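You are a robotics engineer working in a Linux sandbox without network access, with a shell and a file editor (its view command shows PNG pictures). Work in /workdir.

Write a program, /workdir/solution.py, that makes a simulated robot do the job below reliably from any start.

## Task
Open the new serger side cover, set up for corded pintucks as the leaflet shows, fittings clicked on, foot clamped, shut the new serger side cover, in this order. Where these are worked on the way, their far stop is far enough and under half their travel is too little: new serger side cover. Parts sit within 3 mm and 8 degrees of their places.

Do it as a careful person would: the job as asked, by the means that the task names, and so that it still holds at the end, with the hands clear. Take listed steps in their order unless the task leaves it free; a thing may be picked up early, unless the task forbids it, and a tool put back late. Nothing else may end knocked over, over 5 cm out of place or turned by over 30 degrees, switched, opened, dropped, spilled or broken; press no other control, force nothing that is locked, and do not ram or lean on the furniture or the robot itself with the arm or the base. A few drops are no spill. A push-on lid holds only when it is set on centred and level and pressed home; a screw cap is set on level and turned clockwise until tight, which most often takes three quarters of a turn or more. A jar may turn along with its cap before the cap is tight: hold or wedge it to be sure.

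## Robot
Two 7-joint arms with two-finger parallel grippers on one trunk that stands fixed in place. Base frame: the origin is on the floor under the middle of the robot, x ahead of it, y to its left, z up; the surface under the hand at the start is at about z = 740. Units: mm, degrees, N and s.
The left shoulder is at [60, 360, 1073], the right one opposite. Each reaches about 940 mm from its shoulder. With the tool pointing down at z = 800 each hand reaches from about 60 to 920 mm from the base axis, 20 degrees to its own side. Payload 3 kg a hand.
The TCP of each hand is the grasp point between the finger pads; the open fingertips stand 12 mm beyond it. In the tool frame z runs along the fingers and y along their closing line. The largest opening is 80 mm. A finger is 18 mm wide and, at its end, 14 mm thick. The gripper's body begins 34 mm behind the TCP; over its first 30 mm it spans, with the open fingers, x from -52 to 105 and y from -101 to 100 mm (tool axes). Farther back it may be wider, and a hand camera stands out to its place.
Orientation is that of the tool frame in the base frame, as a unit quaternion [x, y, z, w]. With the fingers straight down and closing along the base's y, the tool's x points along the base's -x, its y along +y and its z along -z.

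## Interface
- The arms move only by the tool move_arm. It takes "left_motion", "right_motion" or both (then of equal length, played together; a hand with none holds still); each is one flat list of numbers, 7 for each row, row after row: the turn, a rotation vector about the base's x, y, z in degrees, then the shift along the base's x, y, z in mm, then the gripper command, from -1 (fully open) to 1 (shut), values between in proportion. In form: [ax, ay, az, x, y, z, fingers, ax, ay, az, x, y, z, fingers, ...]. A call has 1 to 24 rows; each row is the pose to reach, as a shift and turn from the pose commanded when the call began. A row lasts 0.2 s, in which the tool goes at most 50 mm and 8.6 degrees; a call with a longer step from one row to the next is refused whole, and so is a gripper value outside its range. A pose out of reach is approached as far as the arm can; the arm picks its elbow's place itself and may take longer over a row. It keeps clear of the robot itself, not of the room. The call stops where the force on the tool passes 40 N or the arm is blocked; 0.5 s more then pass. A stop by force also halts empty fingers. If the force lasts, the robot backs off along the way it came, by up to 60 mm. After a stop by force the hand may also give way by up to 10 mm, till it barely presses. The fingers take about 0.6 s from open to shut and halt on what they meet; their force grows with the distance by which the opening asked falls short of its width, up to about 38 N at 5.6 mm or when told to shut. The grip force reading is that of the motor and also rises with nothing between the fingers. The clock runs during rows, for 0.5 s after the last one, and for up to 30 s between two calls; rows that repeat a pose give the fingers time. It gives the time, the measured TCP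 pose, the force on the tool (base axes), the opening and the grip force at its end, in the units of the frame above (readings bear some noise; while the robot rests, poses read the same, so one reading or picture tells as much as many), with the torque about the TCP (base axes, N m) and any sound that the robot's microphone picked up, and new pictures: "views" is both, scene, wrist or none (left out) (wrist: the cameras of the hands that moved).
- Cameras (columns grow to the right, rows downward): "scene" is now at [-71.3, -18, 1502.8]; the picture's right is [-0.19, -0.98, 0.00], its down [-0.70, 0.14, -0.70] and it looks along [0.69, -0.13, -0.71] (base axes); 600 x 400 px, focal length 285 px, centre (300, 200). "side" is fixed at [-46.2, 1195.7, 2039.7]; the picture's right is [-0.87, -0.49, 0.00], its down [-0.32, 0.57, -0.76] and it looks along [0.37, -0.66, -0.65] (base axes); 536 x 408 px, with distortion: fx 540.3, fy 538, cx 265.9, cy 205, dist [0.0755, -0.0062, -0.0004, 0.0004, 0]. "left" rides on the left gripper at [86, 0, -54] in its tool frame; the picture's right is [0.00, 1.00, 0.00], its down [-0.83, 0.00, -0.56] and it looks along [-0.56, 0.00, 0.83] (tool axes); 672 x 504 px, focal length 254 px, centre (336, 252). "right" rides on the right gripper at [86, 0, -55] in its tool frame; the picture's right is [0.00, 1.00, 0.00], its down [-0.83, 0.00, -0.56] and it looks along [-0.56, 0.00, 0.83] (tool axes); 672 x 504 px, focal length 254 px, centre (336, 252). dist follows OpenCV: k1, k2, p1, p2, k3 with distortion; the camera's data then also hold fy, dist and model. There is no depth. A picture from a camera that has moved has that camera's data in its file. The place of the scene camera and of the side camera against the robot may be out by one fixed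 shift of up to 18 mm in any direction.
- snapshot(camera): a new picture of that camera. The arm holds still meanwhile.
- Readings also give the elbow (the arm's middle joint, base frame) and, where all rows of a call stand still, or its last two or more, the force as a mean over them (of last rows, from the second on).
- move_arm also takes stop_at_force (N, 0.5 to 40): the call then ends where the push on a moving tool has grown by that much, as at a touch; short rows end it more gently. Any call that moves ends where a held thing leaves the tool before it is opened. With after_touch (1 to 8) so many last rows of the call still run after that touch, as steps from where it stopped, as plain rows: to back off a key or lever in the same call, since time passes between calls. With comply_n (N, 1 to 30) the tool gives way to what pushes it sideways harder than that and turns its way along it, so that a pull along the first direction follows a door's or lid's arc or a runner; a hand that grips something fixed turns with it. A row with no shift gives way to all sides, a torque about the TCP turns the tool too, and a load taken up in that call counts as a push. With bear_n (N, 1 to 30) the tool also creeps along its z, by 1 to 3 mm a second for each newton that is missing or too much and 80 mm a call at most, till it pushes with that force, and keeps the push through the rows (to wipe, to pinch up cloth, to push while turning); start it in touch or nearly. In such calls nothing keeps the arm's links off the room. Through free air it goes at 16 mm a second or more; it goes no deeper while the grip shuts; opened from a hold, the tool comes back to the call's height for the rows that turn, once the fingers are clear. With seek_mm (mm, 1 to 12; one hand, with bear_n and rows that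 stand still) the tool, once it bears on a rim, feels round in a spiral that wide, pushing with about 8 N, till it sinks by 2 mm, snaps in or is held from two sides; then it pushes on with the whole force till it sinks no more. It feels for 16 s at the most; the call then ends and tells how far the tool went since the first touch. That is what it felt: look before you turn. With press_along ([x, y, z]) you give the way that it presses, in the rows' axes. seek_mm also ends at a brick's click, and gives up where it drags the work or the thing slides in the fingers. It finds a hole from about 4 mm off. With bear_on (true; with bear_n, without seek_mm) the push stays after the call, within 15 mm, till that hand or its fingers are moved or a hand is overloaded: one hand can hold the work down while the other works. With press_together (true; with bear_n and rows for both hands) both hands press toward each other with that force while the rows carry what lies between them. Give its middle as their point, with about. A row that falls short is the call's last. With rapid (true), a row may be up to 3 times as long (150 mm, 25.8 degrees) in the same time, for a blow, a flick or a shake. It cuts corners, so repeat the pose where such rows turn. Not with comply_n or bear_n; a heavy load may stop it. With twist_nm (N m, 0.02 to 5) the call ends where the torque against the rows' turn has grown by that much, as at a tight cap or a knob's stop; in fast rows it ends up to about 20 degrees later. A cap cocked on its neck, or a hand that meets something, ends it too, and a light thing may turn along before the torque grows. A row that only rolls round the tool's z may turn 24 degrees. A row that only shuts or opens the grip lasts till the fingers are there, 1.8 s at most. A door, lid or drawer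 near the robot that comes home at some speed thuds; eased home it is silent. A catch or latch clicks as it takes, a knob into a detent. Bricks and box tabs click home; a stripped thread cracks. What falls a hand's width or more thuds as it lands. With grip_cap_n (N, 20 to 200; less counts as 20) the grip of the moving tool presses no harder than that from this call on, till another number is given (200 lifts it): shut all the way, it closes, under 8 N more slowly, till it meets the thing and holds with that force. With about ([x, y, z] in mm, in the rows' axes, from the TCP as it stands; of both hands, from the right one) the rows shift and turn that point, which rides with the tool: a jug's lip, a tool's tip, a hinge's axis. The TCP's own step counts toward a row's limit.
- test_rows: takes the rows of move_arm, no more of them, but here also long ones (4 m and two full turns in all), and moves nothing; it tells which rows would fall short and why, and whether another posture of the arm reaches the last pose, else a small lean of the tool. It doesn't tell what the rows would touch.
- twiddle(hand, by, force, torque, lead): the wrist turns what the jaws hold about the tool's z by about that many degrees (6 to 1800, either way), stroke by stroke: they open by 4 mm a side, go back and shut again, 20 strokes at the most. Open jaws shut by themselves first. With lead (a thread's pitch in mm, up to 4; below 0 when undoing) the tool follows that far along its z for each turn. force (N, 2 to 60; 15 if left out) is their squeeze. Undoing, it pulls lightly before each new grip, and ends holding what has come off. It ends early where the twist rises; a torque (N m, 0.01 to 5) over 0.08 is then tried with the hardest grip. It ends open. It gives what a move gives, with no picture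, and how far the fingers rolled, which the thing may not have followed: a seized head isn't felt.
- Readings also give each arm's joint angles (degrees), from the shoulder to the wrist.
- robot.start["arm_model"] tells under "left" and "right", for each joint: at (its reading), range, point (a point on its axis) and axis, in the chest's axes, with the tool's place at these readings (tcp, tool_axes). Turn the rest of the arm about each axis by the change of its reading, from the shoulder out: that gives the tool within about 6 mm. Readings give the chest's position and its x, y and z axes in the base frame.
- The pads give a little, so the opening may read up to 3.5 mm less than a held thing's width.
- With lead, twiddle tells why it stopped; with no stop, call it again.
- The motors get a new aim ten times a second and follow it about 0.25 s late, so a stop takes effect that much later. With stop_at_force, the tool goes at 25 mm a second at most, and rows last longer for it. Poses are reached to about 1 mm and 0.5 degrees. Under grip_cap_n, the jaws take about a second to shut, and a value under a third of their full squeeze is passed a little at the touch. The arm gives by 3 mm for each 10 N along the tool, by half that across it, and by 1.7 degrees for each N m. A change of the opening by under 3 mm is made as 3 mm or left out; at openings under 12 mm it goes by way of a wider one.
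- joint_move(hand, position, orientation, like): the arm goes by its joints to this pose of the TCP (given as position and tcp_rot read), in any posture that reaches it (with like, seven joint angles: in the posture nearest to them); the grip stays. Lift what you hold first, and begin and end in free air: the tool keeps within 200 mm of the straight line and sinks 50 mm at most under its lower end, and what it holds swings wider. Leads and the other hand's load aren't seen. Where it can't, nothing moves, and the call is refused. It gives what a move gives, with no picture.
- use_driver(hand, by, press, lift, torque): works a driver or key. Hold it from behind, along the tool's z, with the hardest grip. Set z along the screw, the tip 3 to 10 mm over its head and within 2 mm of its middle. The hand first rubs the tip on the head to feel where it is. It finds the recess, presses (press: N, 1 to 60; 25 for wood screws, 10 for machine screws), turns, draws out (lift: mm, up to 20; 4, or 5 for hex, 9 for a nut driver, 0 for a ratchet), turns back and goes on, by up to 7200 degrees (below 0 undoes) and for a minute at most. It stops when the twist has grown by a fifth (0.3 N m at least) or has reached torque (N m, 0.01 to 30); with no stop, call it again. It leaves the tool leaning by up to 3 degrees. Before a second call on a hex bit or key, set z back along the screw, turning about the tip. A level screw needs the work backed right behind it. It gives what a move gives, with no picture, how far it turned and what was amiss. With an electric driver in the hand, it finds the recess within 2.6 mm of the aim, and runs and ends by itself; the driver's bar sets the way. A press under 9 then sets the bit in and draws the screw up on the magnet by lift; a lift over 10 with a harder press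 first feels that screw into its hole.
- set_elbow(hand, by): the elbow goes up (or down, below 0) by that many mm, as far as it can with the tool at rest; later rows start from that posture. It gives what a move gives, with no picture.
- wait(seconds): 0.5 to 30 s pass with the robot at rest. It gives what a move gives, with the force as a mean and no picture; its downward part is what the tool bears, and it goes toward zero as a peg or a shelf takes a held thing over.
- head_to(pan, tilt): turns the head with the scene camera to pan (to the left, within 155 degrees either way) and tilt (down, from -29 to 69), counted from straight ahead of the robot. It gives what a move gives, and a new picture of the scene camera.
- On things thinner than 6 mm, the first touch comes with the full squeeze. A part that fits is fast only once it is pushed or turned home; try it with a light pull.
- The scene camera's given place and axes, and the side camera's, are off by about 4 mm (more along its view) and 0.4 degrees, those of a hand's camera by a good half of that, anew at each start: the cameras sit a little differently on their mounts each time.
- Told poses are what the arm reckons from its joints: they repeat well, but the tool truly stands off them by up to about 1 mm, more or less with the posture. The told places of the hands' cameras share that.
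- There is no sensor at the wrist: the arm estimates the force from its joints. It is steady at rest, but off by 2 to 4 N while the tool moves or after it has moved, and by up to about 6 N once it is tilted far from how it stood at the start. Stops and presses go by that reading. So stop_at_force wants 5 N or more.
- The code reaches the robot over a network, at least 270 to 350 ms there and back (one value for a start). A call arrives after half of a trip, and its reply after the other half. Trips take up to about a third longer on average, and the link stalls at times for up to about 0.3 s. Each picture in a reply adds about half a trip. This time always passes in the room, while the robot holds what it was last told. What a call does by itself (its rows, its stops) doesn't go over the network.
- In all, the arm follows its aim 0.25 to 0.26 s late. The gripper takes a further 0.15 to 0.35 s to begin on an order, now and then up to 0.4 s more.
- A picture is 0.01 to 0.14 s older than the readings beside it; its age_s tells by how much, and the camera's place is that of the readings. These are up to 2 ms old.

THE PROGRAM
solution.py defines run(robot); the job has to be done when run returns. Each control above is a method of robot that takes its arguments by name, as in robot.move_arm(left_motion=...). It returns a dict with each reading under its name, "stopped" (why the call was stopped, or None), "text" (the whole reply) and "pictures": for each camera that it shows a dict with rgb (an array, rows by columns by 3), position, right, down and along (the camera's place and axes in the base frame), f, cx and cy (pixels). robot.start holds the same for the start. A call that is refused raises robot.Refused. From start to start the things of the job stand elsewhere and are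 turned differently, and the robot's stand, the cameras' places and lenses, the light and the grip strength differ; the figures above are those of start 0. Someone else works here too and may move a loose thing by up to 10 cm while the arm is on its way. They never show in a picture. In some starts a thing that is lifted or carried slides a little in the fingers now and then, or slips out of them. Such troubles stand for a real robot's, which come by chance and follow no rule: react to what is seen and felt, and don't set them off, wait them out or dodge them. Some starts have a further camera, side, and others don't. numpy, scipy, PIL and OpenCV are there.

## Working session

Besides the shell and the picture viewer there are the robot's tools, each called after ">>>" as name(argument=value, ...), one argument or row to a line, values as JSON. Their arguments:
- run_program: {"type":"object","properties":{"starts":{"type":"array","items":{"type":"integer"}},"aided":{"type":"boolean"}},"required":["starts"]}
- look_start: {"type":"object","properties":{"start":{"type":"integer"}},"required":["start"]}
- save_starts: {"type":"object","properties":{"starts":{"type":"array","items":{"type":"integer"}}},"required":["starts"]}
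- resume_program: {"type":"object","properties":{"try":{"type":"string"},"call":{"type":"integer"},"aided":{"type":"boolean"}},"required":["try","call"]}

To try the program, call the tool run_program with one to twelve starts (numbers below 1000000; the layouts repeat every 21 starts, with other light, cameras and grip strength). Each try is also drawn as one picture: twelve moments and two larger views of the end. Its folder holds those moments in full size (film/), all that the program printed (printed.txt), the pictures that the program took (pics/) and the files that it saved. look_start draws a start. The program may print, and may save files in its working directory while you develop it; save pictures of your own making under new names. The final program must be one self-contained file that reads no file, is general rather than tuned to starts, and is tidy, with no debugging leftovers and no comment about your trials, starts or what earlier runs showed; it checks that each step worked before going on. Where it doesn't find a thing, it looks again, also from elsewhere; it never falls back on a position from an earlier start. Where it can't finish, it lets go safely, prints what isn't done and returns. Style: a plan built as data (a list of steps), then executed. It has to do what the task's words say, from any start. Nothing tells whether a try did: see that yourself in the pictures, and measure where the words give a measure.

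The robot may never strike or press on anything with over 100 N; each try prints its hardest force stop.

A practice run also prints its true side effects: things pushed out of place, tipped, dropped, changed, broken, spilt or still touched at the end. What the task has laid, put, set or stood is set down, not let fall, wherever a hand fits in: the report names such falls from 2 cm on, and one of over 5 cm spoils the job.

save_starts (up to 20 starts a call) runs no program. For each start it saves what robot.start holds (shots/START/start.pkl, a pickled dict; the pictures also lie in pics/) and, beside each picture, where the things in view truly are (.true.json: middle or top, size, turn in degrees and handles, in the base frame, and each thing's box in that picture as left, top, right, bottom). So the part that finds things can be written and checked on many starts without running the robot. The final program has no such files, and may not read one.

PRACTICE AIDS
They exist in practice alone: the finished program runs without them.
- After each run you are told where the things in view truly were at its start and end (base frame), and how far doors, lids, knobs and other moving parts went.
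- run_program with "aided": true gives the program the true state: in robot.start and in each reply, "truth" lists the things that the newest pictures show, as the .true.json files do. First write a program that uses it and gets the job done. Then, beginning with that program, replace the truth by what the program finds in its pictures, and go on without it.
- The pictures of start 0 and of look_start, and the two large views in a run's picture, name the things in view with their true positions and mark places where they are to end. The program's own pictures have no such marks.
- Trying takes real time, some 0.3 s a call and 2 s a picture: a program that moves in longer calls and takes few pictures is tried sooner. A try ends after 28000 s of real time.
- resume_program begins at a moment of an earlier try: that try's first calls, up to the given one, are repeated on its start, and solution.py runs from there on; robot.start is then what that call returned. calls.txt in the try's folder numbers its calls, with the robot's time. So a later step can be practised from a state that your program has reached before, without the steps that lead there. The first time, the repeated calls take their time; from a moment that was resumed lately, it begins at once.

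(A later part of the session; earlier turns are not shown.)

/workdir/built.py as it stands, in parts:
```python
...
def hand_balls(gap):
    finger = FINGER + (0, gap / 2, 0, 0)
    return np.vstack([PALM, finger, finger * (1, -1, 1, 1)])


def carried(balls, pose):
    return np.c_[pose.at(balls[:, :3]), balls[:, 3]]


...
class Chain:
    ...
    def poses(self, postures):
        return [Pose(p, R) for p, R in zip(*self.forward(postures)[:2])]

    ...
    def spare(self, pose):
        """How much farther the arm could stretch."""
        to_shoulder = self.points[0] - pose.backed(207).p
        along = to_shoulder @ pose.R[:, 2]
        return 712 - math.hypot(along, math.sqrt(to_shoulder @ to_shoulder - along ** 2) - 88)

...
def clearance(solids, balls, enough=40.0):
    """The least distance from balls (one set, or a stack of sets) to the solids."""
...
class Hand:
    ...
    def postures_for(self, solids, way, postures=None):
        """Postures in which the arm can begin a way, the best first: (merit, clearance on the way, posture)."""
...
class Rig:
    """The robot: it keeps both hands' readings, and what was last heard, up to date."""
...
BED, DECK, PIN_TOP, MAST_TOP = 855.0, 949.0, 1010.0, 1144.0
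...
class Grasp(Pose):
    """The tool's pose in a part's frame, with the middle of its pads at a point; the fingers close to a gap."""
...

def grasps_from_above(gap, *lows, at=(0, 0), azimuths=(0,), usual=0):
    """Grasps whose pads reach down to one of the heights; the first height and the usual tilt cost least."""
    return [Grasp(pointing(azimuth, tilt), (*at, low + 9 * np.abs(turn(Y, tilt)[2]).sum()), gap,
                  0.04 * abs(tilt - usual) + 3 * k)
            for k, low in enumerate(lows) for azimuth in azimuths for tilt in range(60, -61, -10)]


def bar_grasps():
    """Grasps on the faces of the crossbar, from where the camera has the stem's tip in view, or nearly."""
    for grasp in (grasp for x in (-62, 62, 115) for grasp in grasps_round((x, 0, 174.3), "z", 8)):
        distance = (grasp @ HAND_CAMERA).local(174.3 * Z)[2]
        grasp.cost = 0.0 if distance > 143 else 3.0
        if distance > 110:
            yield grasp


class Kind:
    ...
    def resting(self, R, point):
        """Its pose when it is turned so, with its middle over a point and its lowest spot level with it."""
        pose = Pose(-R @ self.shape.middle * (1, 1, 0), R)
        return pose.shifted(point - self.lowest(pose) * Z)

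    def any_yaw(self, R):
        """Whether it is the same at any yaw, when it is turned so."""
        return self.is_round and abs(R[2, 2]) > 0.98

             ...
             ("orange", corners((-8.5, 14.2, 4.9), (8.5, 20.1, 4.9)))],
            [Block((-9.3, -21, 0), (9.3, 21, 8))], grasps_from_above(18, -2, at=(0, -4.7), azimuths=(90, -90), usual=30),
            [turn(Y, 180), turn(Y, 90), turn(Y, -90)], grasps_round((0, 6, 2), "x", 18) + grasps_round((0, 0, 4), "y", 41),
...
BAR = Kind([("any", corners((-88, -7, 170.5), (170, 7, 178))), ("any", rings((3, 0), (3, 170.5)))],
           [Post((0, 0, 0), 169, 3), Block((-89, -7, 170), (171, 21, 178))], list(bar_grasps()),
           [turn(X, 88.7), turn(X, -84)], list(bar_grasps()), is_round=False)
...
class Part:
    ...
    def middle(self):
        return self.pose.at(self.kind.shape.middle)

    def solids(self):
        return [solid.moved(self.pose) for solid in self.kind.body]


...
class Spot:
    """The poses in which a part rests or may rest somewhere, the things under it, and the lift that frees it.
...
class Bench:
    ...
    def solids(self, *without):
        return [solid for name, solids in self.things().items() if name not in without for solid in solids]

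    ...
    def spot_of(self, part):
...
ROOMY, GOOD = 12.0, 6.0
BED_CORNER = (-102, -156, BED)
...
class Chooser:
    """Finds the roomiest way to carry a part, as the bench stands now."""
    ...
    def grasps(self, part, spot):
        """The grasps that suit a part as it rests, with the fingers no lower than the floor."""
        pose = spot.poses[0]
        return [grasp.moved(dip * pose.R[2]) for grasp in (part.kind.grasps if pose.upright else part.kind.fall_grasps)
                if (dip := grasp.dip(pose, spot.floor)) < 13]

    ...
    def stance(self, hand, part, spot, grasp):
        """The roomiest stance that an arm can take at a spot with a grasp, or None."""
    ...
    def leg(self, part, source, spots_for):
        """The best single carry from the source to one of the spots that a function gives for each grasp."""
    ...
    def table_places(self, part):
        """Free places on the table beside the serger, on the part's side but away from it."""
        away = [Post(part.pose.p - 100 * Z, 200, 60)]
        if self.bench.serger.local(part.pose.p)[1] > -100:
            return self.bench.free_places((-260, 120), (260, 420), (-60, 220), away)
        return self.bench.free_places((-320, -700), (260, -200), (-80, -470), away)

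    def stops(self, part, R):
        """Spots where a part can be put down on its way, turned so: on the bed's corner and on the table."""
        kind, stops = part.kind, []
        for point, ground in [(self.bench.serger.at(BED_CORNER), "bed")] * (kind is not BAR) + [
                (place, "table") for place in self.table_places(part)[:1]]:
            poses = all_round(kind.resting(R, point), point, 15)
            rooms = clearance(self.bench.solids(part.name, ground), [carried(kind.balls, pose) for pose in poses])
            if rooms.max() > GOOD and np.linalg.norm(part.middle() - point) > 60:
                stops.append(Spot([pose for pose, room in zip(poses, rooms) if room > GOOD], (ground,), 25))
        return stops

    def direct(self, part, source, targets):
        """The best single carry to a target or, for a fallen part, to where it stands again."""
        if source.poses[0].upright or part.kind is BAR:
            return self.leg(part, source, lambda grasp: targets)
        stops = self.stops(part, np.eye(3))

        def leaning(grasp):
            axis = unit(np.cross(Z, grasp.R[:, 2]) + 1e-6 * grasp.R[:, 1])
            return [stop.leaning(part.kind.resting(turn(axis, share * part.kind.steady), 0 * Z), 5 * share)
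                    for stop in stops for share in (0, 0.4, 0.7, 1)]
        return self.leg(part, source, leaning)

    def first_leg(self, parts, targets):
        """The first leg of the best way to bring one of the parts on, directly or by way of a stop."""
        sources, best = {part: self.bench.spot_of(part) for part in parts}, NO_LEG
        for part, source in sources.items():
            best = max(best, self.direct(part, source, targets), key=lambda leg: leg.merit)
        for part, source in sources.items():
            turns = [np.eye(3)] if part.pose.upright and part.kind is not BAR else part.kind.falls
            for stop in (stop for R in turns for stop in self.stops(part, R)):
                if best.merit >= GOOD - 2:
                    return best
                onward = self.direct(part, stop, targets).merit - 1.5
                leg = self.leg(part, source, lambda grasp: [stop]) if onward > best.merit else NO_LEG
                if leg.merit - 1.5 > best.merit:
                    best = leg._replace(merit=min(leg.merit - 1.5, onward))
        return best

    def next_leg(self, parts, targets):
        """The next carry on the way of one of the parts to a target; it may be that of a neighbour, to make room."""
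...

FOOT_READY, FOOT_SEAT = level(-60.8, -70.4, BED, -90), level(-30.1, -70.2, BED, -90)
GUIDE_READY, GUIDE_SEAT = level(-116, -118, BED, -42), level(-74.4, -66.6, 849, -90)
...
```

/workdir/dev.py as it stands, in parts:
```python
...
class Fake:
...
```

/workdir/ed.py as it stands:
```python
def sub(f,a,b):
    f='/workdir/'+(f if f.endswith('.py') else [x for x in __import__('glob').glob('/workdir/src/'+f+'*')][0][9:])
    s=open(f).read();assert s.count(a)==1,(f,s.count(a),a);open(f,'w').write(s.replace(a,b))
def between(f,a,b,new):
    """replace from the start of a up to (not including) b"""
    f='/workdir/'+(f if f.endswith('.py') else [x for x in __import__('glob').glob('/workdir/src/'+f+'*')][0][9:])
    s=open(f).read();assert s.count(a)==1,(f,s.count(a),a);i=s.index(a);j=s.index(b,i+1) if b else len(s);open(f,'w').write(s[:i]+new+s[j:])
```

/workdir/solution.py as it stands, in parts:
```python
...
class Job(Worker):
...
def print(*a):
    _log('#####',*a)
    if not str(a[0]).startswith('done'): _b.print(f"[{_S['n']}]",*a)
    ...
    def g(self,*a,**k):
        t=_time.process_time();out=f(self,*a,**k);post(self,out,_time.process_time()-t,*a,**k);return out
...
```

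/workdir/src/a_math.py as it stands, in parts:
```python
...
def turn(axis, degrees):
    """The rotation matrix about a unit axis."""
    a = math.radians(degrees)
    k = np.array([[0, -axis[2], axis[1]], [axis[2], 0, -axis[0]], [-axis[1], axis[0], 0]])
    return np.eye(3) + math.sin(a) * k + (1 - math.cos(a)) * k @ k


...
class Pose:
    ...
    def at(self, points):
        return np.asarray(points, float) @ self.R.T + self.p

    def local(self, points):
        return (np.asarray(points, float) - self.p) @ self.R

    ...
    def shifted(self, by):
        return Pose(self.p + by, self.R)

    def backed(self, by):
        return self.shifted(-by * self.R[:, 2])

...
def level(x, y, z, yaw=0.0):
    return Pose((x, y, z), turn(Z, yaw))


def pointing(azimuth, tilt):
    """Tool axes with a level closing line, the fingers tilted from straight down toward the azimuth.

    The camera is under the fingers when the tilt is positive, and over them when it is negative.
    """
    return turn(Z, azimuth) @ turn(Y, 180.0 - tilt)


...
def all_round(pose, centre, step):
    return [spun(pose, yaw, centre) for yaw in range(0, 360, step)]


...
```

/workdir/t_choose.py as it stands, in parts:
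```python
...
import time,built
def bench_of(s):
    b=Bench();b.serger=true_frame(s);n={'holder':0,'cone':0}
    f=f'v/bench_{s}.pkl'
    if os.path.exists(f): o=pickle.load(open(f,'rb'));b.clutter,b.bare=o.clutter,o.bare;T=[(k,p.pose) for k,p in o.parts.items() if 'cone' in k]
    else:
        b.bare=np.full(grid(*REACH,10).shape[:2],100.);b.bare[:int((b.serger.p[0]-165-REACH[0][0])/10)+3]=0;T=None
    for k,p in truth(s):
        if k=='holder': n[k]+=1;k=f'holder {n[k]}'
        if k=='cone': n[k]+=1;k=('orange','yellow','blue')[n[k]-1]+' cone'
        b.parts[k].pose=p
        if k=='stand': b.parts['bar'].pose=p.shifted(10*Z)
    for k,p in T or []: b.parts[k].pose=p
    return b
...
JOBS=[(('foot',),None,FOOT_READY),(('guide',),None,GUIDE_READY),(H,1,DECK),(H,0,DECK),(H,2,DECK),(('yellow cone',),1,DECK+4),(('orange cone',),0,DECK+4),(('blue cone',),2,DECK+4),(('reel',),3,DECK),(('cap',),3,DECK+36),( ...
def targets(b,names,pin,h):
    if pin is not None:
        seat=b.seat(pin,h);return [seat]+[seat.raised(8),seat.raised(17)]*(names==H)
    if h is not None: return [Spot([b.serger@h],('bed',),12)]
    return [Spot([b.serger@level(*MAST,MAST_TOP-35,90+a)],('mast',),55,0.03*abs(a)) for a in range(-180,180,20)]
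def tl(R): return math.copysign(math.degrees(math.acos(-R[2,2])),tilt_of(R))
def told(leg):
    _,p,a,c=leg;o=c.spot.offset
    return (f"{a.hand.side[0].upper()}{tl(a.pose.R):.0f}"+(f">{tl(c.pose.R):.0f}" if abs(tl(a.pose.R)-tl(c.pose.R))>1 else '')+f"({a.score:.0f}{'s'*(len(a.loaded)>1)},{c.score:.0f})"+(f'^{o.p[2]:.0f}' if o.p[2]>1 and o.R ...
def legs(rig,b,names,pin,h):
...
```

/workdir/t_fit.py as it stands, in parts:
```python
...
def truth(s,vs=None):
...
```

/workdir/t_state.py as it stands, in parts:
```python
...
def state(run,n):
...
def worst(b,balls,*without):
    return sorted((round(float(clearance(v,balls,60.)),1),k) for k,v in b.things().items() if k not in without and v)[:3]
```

```bash
cd /workdir && python - <<'EOF'
from ed import *
sub('t_choose.py',"('bed',),12)]","('bed','cover top'),12)]")
between('t_choose.py','def bench_of(s):','H=(','''from t_state import state,worst
def run_of(s): return sorted(glob.glob(f'runs/0[34]*_start{s}/state_*.b64'),key=lambda f:(f[5:8]!='042',f[5:8],-int(f.split('_')[-1][:-4])))
def bench_of(s):
    fs=run_of(s);last=fs[-1].split('/')[1];ns=sorted(int(f.split('_')[-1][:-4]) for f in fs if f.split('/')[1]==last)
    b=next(b for b in (state(last,n).bench for n in ns[1:]) if b.clutter)
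    for k,p in truth(s):
        if k in('foot',) and b.parts[k].pose is None: b.parts[k].pose=p
    return b
''')
EOF
export OMP_NUM_THREADS=1; (python t_choose.py 0 2 4 6 8 10 12 14 16 18 20 > /tmp/a.txt 2>&1 & python t_choose.py 1 3 5 7 9 11 13 15 17 19 > /tmp/b.txt 2>&1; wait); cat /tmp/a.txt /tmp/b.txt | sort -n | sed 's/ree:R-60(12,6)//; s/cap:R10(12,11)//; s/gui:L30(12,11)//; s/hol:R10 hol:R10//'
```

```text
0 foo:L30(9,12)@b+R40(12,11)   hol:R40(6s,11) yel:R0 ora:R0 blu:R0   bar:R-90>90a60 21s
1 foo:L30(9,12)@b+R40(12,11)   hol:R10 yel:R0 ora:R10(11,12) blu:R40(12s,12)   bar:R-90a0 18s
2 foo:!!  hol:R0@b+L30(12,9)^17 hol:R-10(12,11) hol:R-10(12,7) yel:R-50(12,9) ora:R-20 blu:R30(12s,12)   bar:R-90(11,11)a0 80s
3 foo:L30(8,12)@b+R40(12,11)   hol:R10 yel:R0 ora:R0 blu:R20(11s,12) ree:R-60(12s,6)  bar:R90>-90(9,9)a0 18s
4 foo:L30(9,12)@b+R40(12,11)   hol:ASIDER0@t+R30(12s,12) yel:R0 ora:R0 blu:R0   bar:R-90>90a40 22s
5 foo:L30(9,12)@b+R40(12,11)   hol:R10 yel:R0 ora:R0 blu:R10   bar:R-89a0 24s
6 foo:L30(9,12)@b+R40(12,11)   hol:R10 yel:R0 ora:R0 blu:R50(12s,12) ree:R-60(12s,6)  bar:R-90>90(7,12)a40 18s
7 foo:L30(8,12)@b+R40(12,11)   hol:R10 yel:R0 ora:R0 blu:R40(12s,12)   bar:R-90>90a60 17s
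8 foo:L30(9,12)@b+R40(12,11)   hol:R10 yel:R0 ora:R0 blu:R0   bar:R-90(8,8)a0 23s
9 foo:L30(9,12)@b+L40(12,11)  hol:L-30 hol:R-10 hol:R-50(7s,12) yel:R50(12,10) ora:R10 blu:R10   bar:R-90>90a40 39s
10 foo:L30(9,12)@b+R40(12,11)   hol:R10 yel:R0 ora:R0 blu:R0   bar:R-90>90(9,12)a40 21s
11 foo:L30(9,12)@b+R40(12,11)   hol:R30(12s,12) yel:R0 ora:R0 blu:R0   bar:R-90>90a40 21s
12 foo:L30(9,12)@b+R40(12,11) gui:L30(4,11)  hol:R10 yel:R0 ora:R0 blu:R20(12s,12)   bar:R-90a0 17s
13 foo:L30(8,12)@b+L40(12,11)  hol:R0@b+L40(12,11)^17 hol:R10@b+L-30(11,11) hol:R-40(12,11)^17 yel:R0@b+L50 ora:R-50 blu:R50 ree:R-20(12,4)  bar:R-90(11,11)a0 78s
14 foo:L30(7,12)@b+L20@t+R20@b+R40(12,11)  hol:L30 hol:R-10 hol:R10(12,8) yel:R50(12,10) ora:R10 blu:R30(12s,12)   bar:R-90>90(9,12)a20 37s
15 foo:L30(9,12)@b+L40(12,11)  hol:L20 hol:R-10 hol:R0(12,11) yel:R50(12,10) ora:R10 blu:R10 ree:R-60(12s,6)  bar:R-90>90a80 29s
16 foo:L30(9,12)@b+R40(12,11)   hol:R10 yel:R0 ora:R0 blu:R0 ree:R-60(12s,6)  bar:R-90a0 17s
17 foo:L30(9,12)@b+R40(12,11)  hol:R30(12,4) hol:R-10 hol:R30(12,4) yel:R50 ora:R20 blu:R40(12s,11) ree:R-20(12,4)  bar:R-90>90a60 51s
18 foo:L30(9,12)@b+L40(12,11)  hol:L20(11,12) hol:R-10 hol:R-50 yel:R50(12,10) ora:R10 blu:R40(10s,12)   bar:R-90a0 32s
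19 foo:L30(9,12)@b+R30(12,3)   hol:ASIDER10@t+R20(12s,12) yel:R0 ora:R0 blu:R10 ree:R-60(12s,6)  bar:R-90a0 36s
20 foo:L30(9,12)@b+R40(12,11)   hol:R10(11s,12) yel:R0 ora:R0 blu:R0 ree:R-60(12s,6)  bar:R-90>90a20 18s
```

```bash
cd /workdir && python - <<'EOF'
from ed import *
sub('g_parts','for k, low in enumerate(lows) for azimuth in azimuths for tilt in range(60, -61, -10)]','for k, low in enumerate(lows) for azimuth in azimuths for tilt in {usual, *range(-60, 61, 10)}]')
sub('g_parts','azimuths=(90, -90), usual=30)','azimuths=(90, -90), usual=35)')
sub('g_parts','for tilt in {usual, *range(-60, 61, 10)}]','for tilt in range(usual % 10 + 60, -61, -10)]')
EOF
cat > /tmp/t.py <<'EOF'
import sys;sys.path.insert(0,'/workdir')
from t_choose import *
for s in range(21):
    rig=Rig(Fake(s));b=bench_of(s);c=Chooser(b,(rig.right,rig.left))
    p=b.parts['foot'];src=b.spot_of(p);T=targets(b,*JOBS[0]);g=min(c.grasps(p,src),key=lambda g:g.cost)
    w=worst(b,carried(hand_balls(g.opening),p.pose@g),'foot')
    print(s,legs(rig,b,*JOBS[0]),w)
p=b.parts['reel'];T=targets(b,*JOBS[8]);leg=c.next_leg([p],T);print(worst(b,carried(hand_balls(53),leg.leave.pose),'reel'))
EOF
export OMP_NUM_THREADS=1; python /tmp/t.py
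```

```text
0 L35(9,8) [(8.9, 'guide'), (11.0, 'table'), (36.8, 'lever')]
1 L35(9,8) [(8.5, 'guide'), (11.0, 'table'), (60.0, 'bar')]
2 !! [(-12.0, 'needle housing'), (-9.2, 'head'), (-5.0, 'face')]
3 R35(8,8) [(8.1, 'guide'), (11.0, 'table'), (60.0, 'bar')]
4 L35(8,7) [(8.4, 'guide'), (11.0, 'table'), (60.0, 'bar')]
5 L35(8,12)@b+R35(12,9) [(8.2, 'guide'), (11.0, 'table'), (60.0, 'bar')]
6 L35(9,8) [(8.6, 'guide'), (11.0, 'table'), (43.1, 'lever')]
7 L35(8,8) [(8.1, 'guide'), (11.0, 'table'), (60.0, 'bar')]
8 R35(9,8) [(8.5, 'guide'), (11.0, 'table'), (60.0, 'bar')]
9 L35(8,8) [(8.4, 'guide'), (11.0, 'table'), (60.0, 'bar')]
10 L35(8,6) [(8.4, 'guide'), (11.0, 'table'), (60.0, 'bar')]
11 L35(9,8) [(8.7, 'guide'), (11.0, 'table'), (22.2, 'lever')]
12 R35(9,8) [(8.6, 'guide'), (11.0, 'table'), (46.2, 'lever')]
13 L35(8,8) [(8.2, 'guide'), (11.0, 'table'), (60.0, 'bar')]
14 L35(8,12)@b+!! [(8.4, 'guide'), (11.0, 'table'), (12.7, 'lever')]
15 L35(8,8) [(8.4, 'guide'), (11.0, 'table'), (42.5, 'face')]
16 L35(8,12)@b+R35(12,9) [(8.4, 'guide'), (11.0, 'table'), (54.5, 'lever')]
17 L35(9,8) [(8.9, 'guide'), (11.0, 'table'), (60.0, 'bar')]
18 L35(9,8) [(8.5, 'guide'), (11.0, 'table'), (60.0, 'bar')]
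19 R35(8,8) [(8.5, 'guide'), (11.0, 'table'), (60.0, 'bar')]
20 L35(8,8) [(8.3, 'guide'), (11.0, 'table'), (60.0, 'bar')]
[(60.0, 'bar'), (60.0, 'bed'), (60.0, 'blue cone')]
```

```bash
cd /workdir && sed -i "s/key=lambda f:(f\[5:8\]!='042',/key=lambda f:(f[5:8] not in('042','039','036','037'),/" t_choose.py && cat > /tmp/t.py <<'EOF'
import sys;sys.path.insert(0,'/workdir')
from t_choose import *
for s in (5,14,16,10):
    rig=Rig(Fake(s));b=bench_of(s);c=Chooser(b,(rig.right,rig.left))
    p=b.parts['foot'];src=b.spot_of(p);T=targets(b,*JOBS[0]);g=min(c.grasps(p,src),key=lambda g:g.cost)
    pose=T[0].poses[0]@g
    print(s,b.serger.p,worst(b,carried(hand_balls(g.opening),pose),'foot','bed','cover top'),[(h.side,round(h.chain.spare(pose)),[(round(r),q.round()) for m,r,q in h.postures_for(b.solids(),[pose.backed(by),pose,pose.shifted(12*Z)])[:1]]) for h in (rig.left,rig.right) for by in (55,25)])
EOF
export OMP_NUM_THREADS=1; python /tmp/t.py
```

```text
5 [467.20051619 120.51542161   0.        ] [(8.6, 'take-up'), (9.5, 'cover front'), (11.4, 'needle housing')] [('left', 346, []), ('left', 346, []), ('right', 347, [(22, array([ 59.,  17.,   9., 135.,  95., -27., -55.]))]), ('right', 347, [(26, array([ 58.,  21.,   8., 134.,  86., -27., -47.]))])]
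14 [517.24064548 170.9095073    0.        ] [(8.6, 'take-up'), (9.5, 'cover front'), (11.4, 'needle housing')] [('left', 351, [(16, array([106.,   6., -66., 145., -62.,  28., 116.]))]), ('left', 351, [(27, array([ 97.,  14., -59., 144., -60.,  21., 116.]))]), ('right', 277, [(34, array([ 74.,  16., -31., 132., -71.,   7.,  95.]))]), ('right', 277, [(33, array([ 74.,  23., -32., 128., -72.,   4.,  98.]))])]
16 [467.57877522 119.87105942   0.        ] [(8.6, 'take-up'), (9.5, 'cover front'), (11.4, 'needle housing')] [('left', 346, []), ('left', 346, []), ('right', 347, [(22, array([ 59.,  17.,   9., 135.,  95., -27., -55.]))]), ('right', 347, [(26, array([ 58.,  21.,   8., 134.,  86., -27., -47.]))])]
10 [468.0846777   20.02805519   0.        ] [(8.6, 'take-up'), (9.5, 'cover front'), (11.4, 'needle housing')] [('left', 262, [(5, array([ 87.,  16., -28., 128., -45.,  40., 115.]))]), ('left', 262, [(5, array([ 85.,  20., -29., 128., -45.,  36., 116.]))]), ('right', 417, [(33, array([ 77.,   5., -18., 159.,  59., -23., -23.]))]), ('right', 417, [(26, array([ 79.,  11., -25., 160.,  38., -24.,  -5.]))])]
```

```bash
cd /workdir && python - <<'EOF'
from ed import *
between('g_parts','def grasps_from_above','def bar_grasps','''def grasps_from_above(gap, *lows, at=(0, 0), azimuths=(0,), usual=0, step=10):
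    """Grasps whose pads reach down to one of the heights; the first height and the usual tilt cost least."""
    return [Grasp(pointing(azimuth, tilt), (*at, low + 9 * np.abs(turn(Y, tilt)[2]).sum()), gap,
                  0.04 * abs(tilt - usual) + 3 * k)
            for k, low in enumerate(lows) for azimuth in azimuths for tilt in range(60, -61, -step)]


''')
sub('g_parts',' grasps_from_above(18, -2, at=(0, -4.7), azimuths=(90, -90), usual=35),','\n            grasps_from_above(18, -2, at=(0, -4.7), azimuths=(90, -90), usual=30, step=5),')
sub('k_job','level(-60.8, -70.4, BED, -90)','level(-64, -70.4, BED, -90)')
between('i_stance','    def stops(self, part, R):','    def direct','''    def stops(self, part, R, step=15):
        """Spots where a part can be put down on its way, turned so: on the bed's corner and on the table."""
        kind, stops = part.kind, []
        for point, ground in [(self.bench.serger.at(BED_CORNER), "bed")] * (kind is not BAR) + [
                (place, "table") for place in self.table_places(part)[:1]]:
            poses = all_round(kind.resting(R, point), point, step)
            rooms = clearance(self.bench.solids(part.name, ground), [carried(kind.balls, pose) for pose in poses])
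            if rooms.max() > GOOD and np.linalg.norm(part.middle() - point) > 60:
                stops.append(Spot([pose for pose, room in zip(poses, rooms) if room > GOOD], (ground,), 25))
        return stops

    def way_stops(self, part):
        """Stops that leave a part standing or lying as it is; one for each yaw, where that matters."""
        for R in [np.eye(3)] if part.pose.upright and part.kind is not BAR else part.kind.falls:
            if part.kind.any_yaw(R):
                yield from self.stops(part, R)
            else:
                yield from (Spot([pose], stop.ground, stop.rise) for stop in self.stops(part, R, 45) for pose in stop.poses)

''')
sub('i_stance','''            turns = [np.eye(3)] if part.pose.upright and part.kind is not BAR else part.kind.falls
            for stop in (stop for R in turns for stop in self.stops(part, R)):
''','''            for stop in self.way_stops(part):
''')
EOF
cat > /tmp/t.py <<'EOF'
import sys;sys.path.insert(0,'/workdir')
from t_choose import *
out=[]
for s in range(21):
    rig=Rig(Fake(s));b=bench_of(s)
    out.append(f"{s}:{legs(rig,b,*JOBS[0])} {legs(rig,b,*JOBS[1])}")
print(' | '.join(out))
c=Chooser(b,(rig.right,rig.left));p=b.parts['reel'];T=targets(b,*JOBS[8]);leg=c.next_leg([p],T);print(worst(b,carried(hand_balls(53),leg.leave.pose),'reel'))
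EOF
export OMP_NUM_THREADS=1; python /tmp/t.py
```

```text
0:L35(9,7) L30(12,11) | 1:L35(9,7) L30(12,11) | 2:L35(8,7) L30(4,11) | 3:R35(8,7) L30(12,11) | 4:R35(8,7) L30(12,11) | 5:L30(9,5) L30(12,11) | 6:L35(9,7) L30(12,11) | 7:L35(8,7) L30(12,11) | 8:R35(9,7) L30(12,11) | 9:L35(8,7) L30(12,11) | 10:L30(9,5) L30(12,11) | 11:L35(9,7) L30(12,11) | 12:R35(9,7) L30(4,11) | 13:L35(8,7) L30(12,11) | 14:L20(7,12)@b+L30(12,6) L30(12,11) | 15:L35(8,7) L30(12,11) | 16:L30(9,5) L30(12,11) | 17:L35(9,7) L30(12,11) | 18:L35(9,7) L30(12,11) | 19:R35(8,7) L30(12,11) | 20:L35(8,7) L30(12,11)
[(60.0, 'bar'), (60.0, 'bed'), (60.0, 'blue cone')]
```

```bash
cd /workdir && cat > /tmp/t.py <<'EOF'
import sys;sys.path.insert(0,'/workdir')
from t_choose import *
s=20;rig=Rig(Fake(s));b=bench_of(s)
c=Chooser(b,(rig.right,rig.left));p=b.parts['reel'];T=targets(b,*JOBS[8]);leg=c.next_leg([p],T);print(told(leg),b.serger.local(leg.leave.pose.p),worst(b,carried(hand_balls(53),leg.leave.pose),'reel'))
s=14;rig=Rig(Fake(s));b=bench_of(s);c=Chooser(b,(rig.right,rig.left))
p=b.parts['foot'];src=b.spot_of(p);T=targets(b,*JOBS[0])
for g in sorted(c.grasps(p,src),key=lambda g:g.cost)[:10:2]:
    a=c.stance(rig.left,p,src,g);l=c.stance(rig.left,p,T[0],g)
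    print('  ',tl(g.R),a and round(a.score),l and round(l.score),worst(b,carried(hand_balls(g.opening),p.pose@g),'foot'))
EOF
export OMP_NUM_THREADS=1; python /tmp/t.py
```

```text
R0 [-180. -520.  825.] [(60.0, 'bar'), (60.0, 'bed'), (60.0, 'blue cone')]
   29.99999999999998 3 5 [(8.6, 'guide'), (9.4, 'lever'), (18.9, 'table')]
   34.99999999999999 None 7 [(8.4, 'guide'), (11.0, 'table'), (12.7, 'lever')]
   34.99999999999999 8 None [(7.5, 'guide'), (11.0, 'table'), (60.0, 'bar')]
   40.000000000000014 None 8 [(0.9, 'table'), (8.1, 'guide'), (17.5, 'lever')]
   40.000000000000014 None None [(0.9, 'table'), (7.7, 'guide'), (60.0, 'bar')]
```

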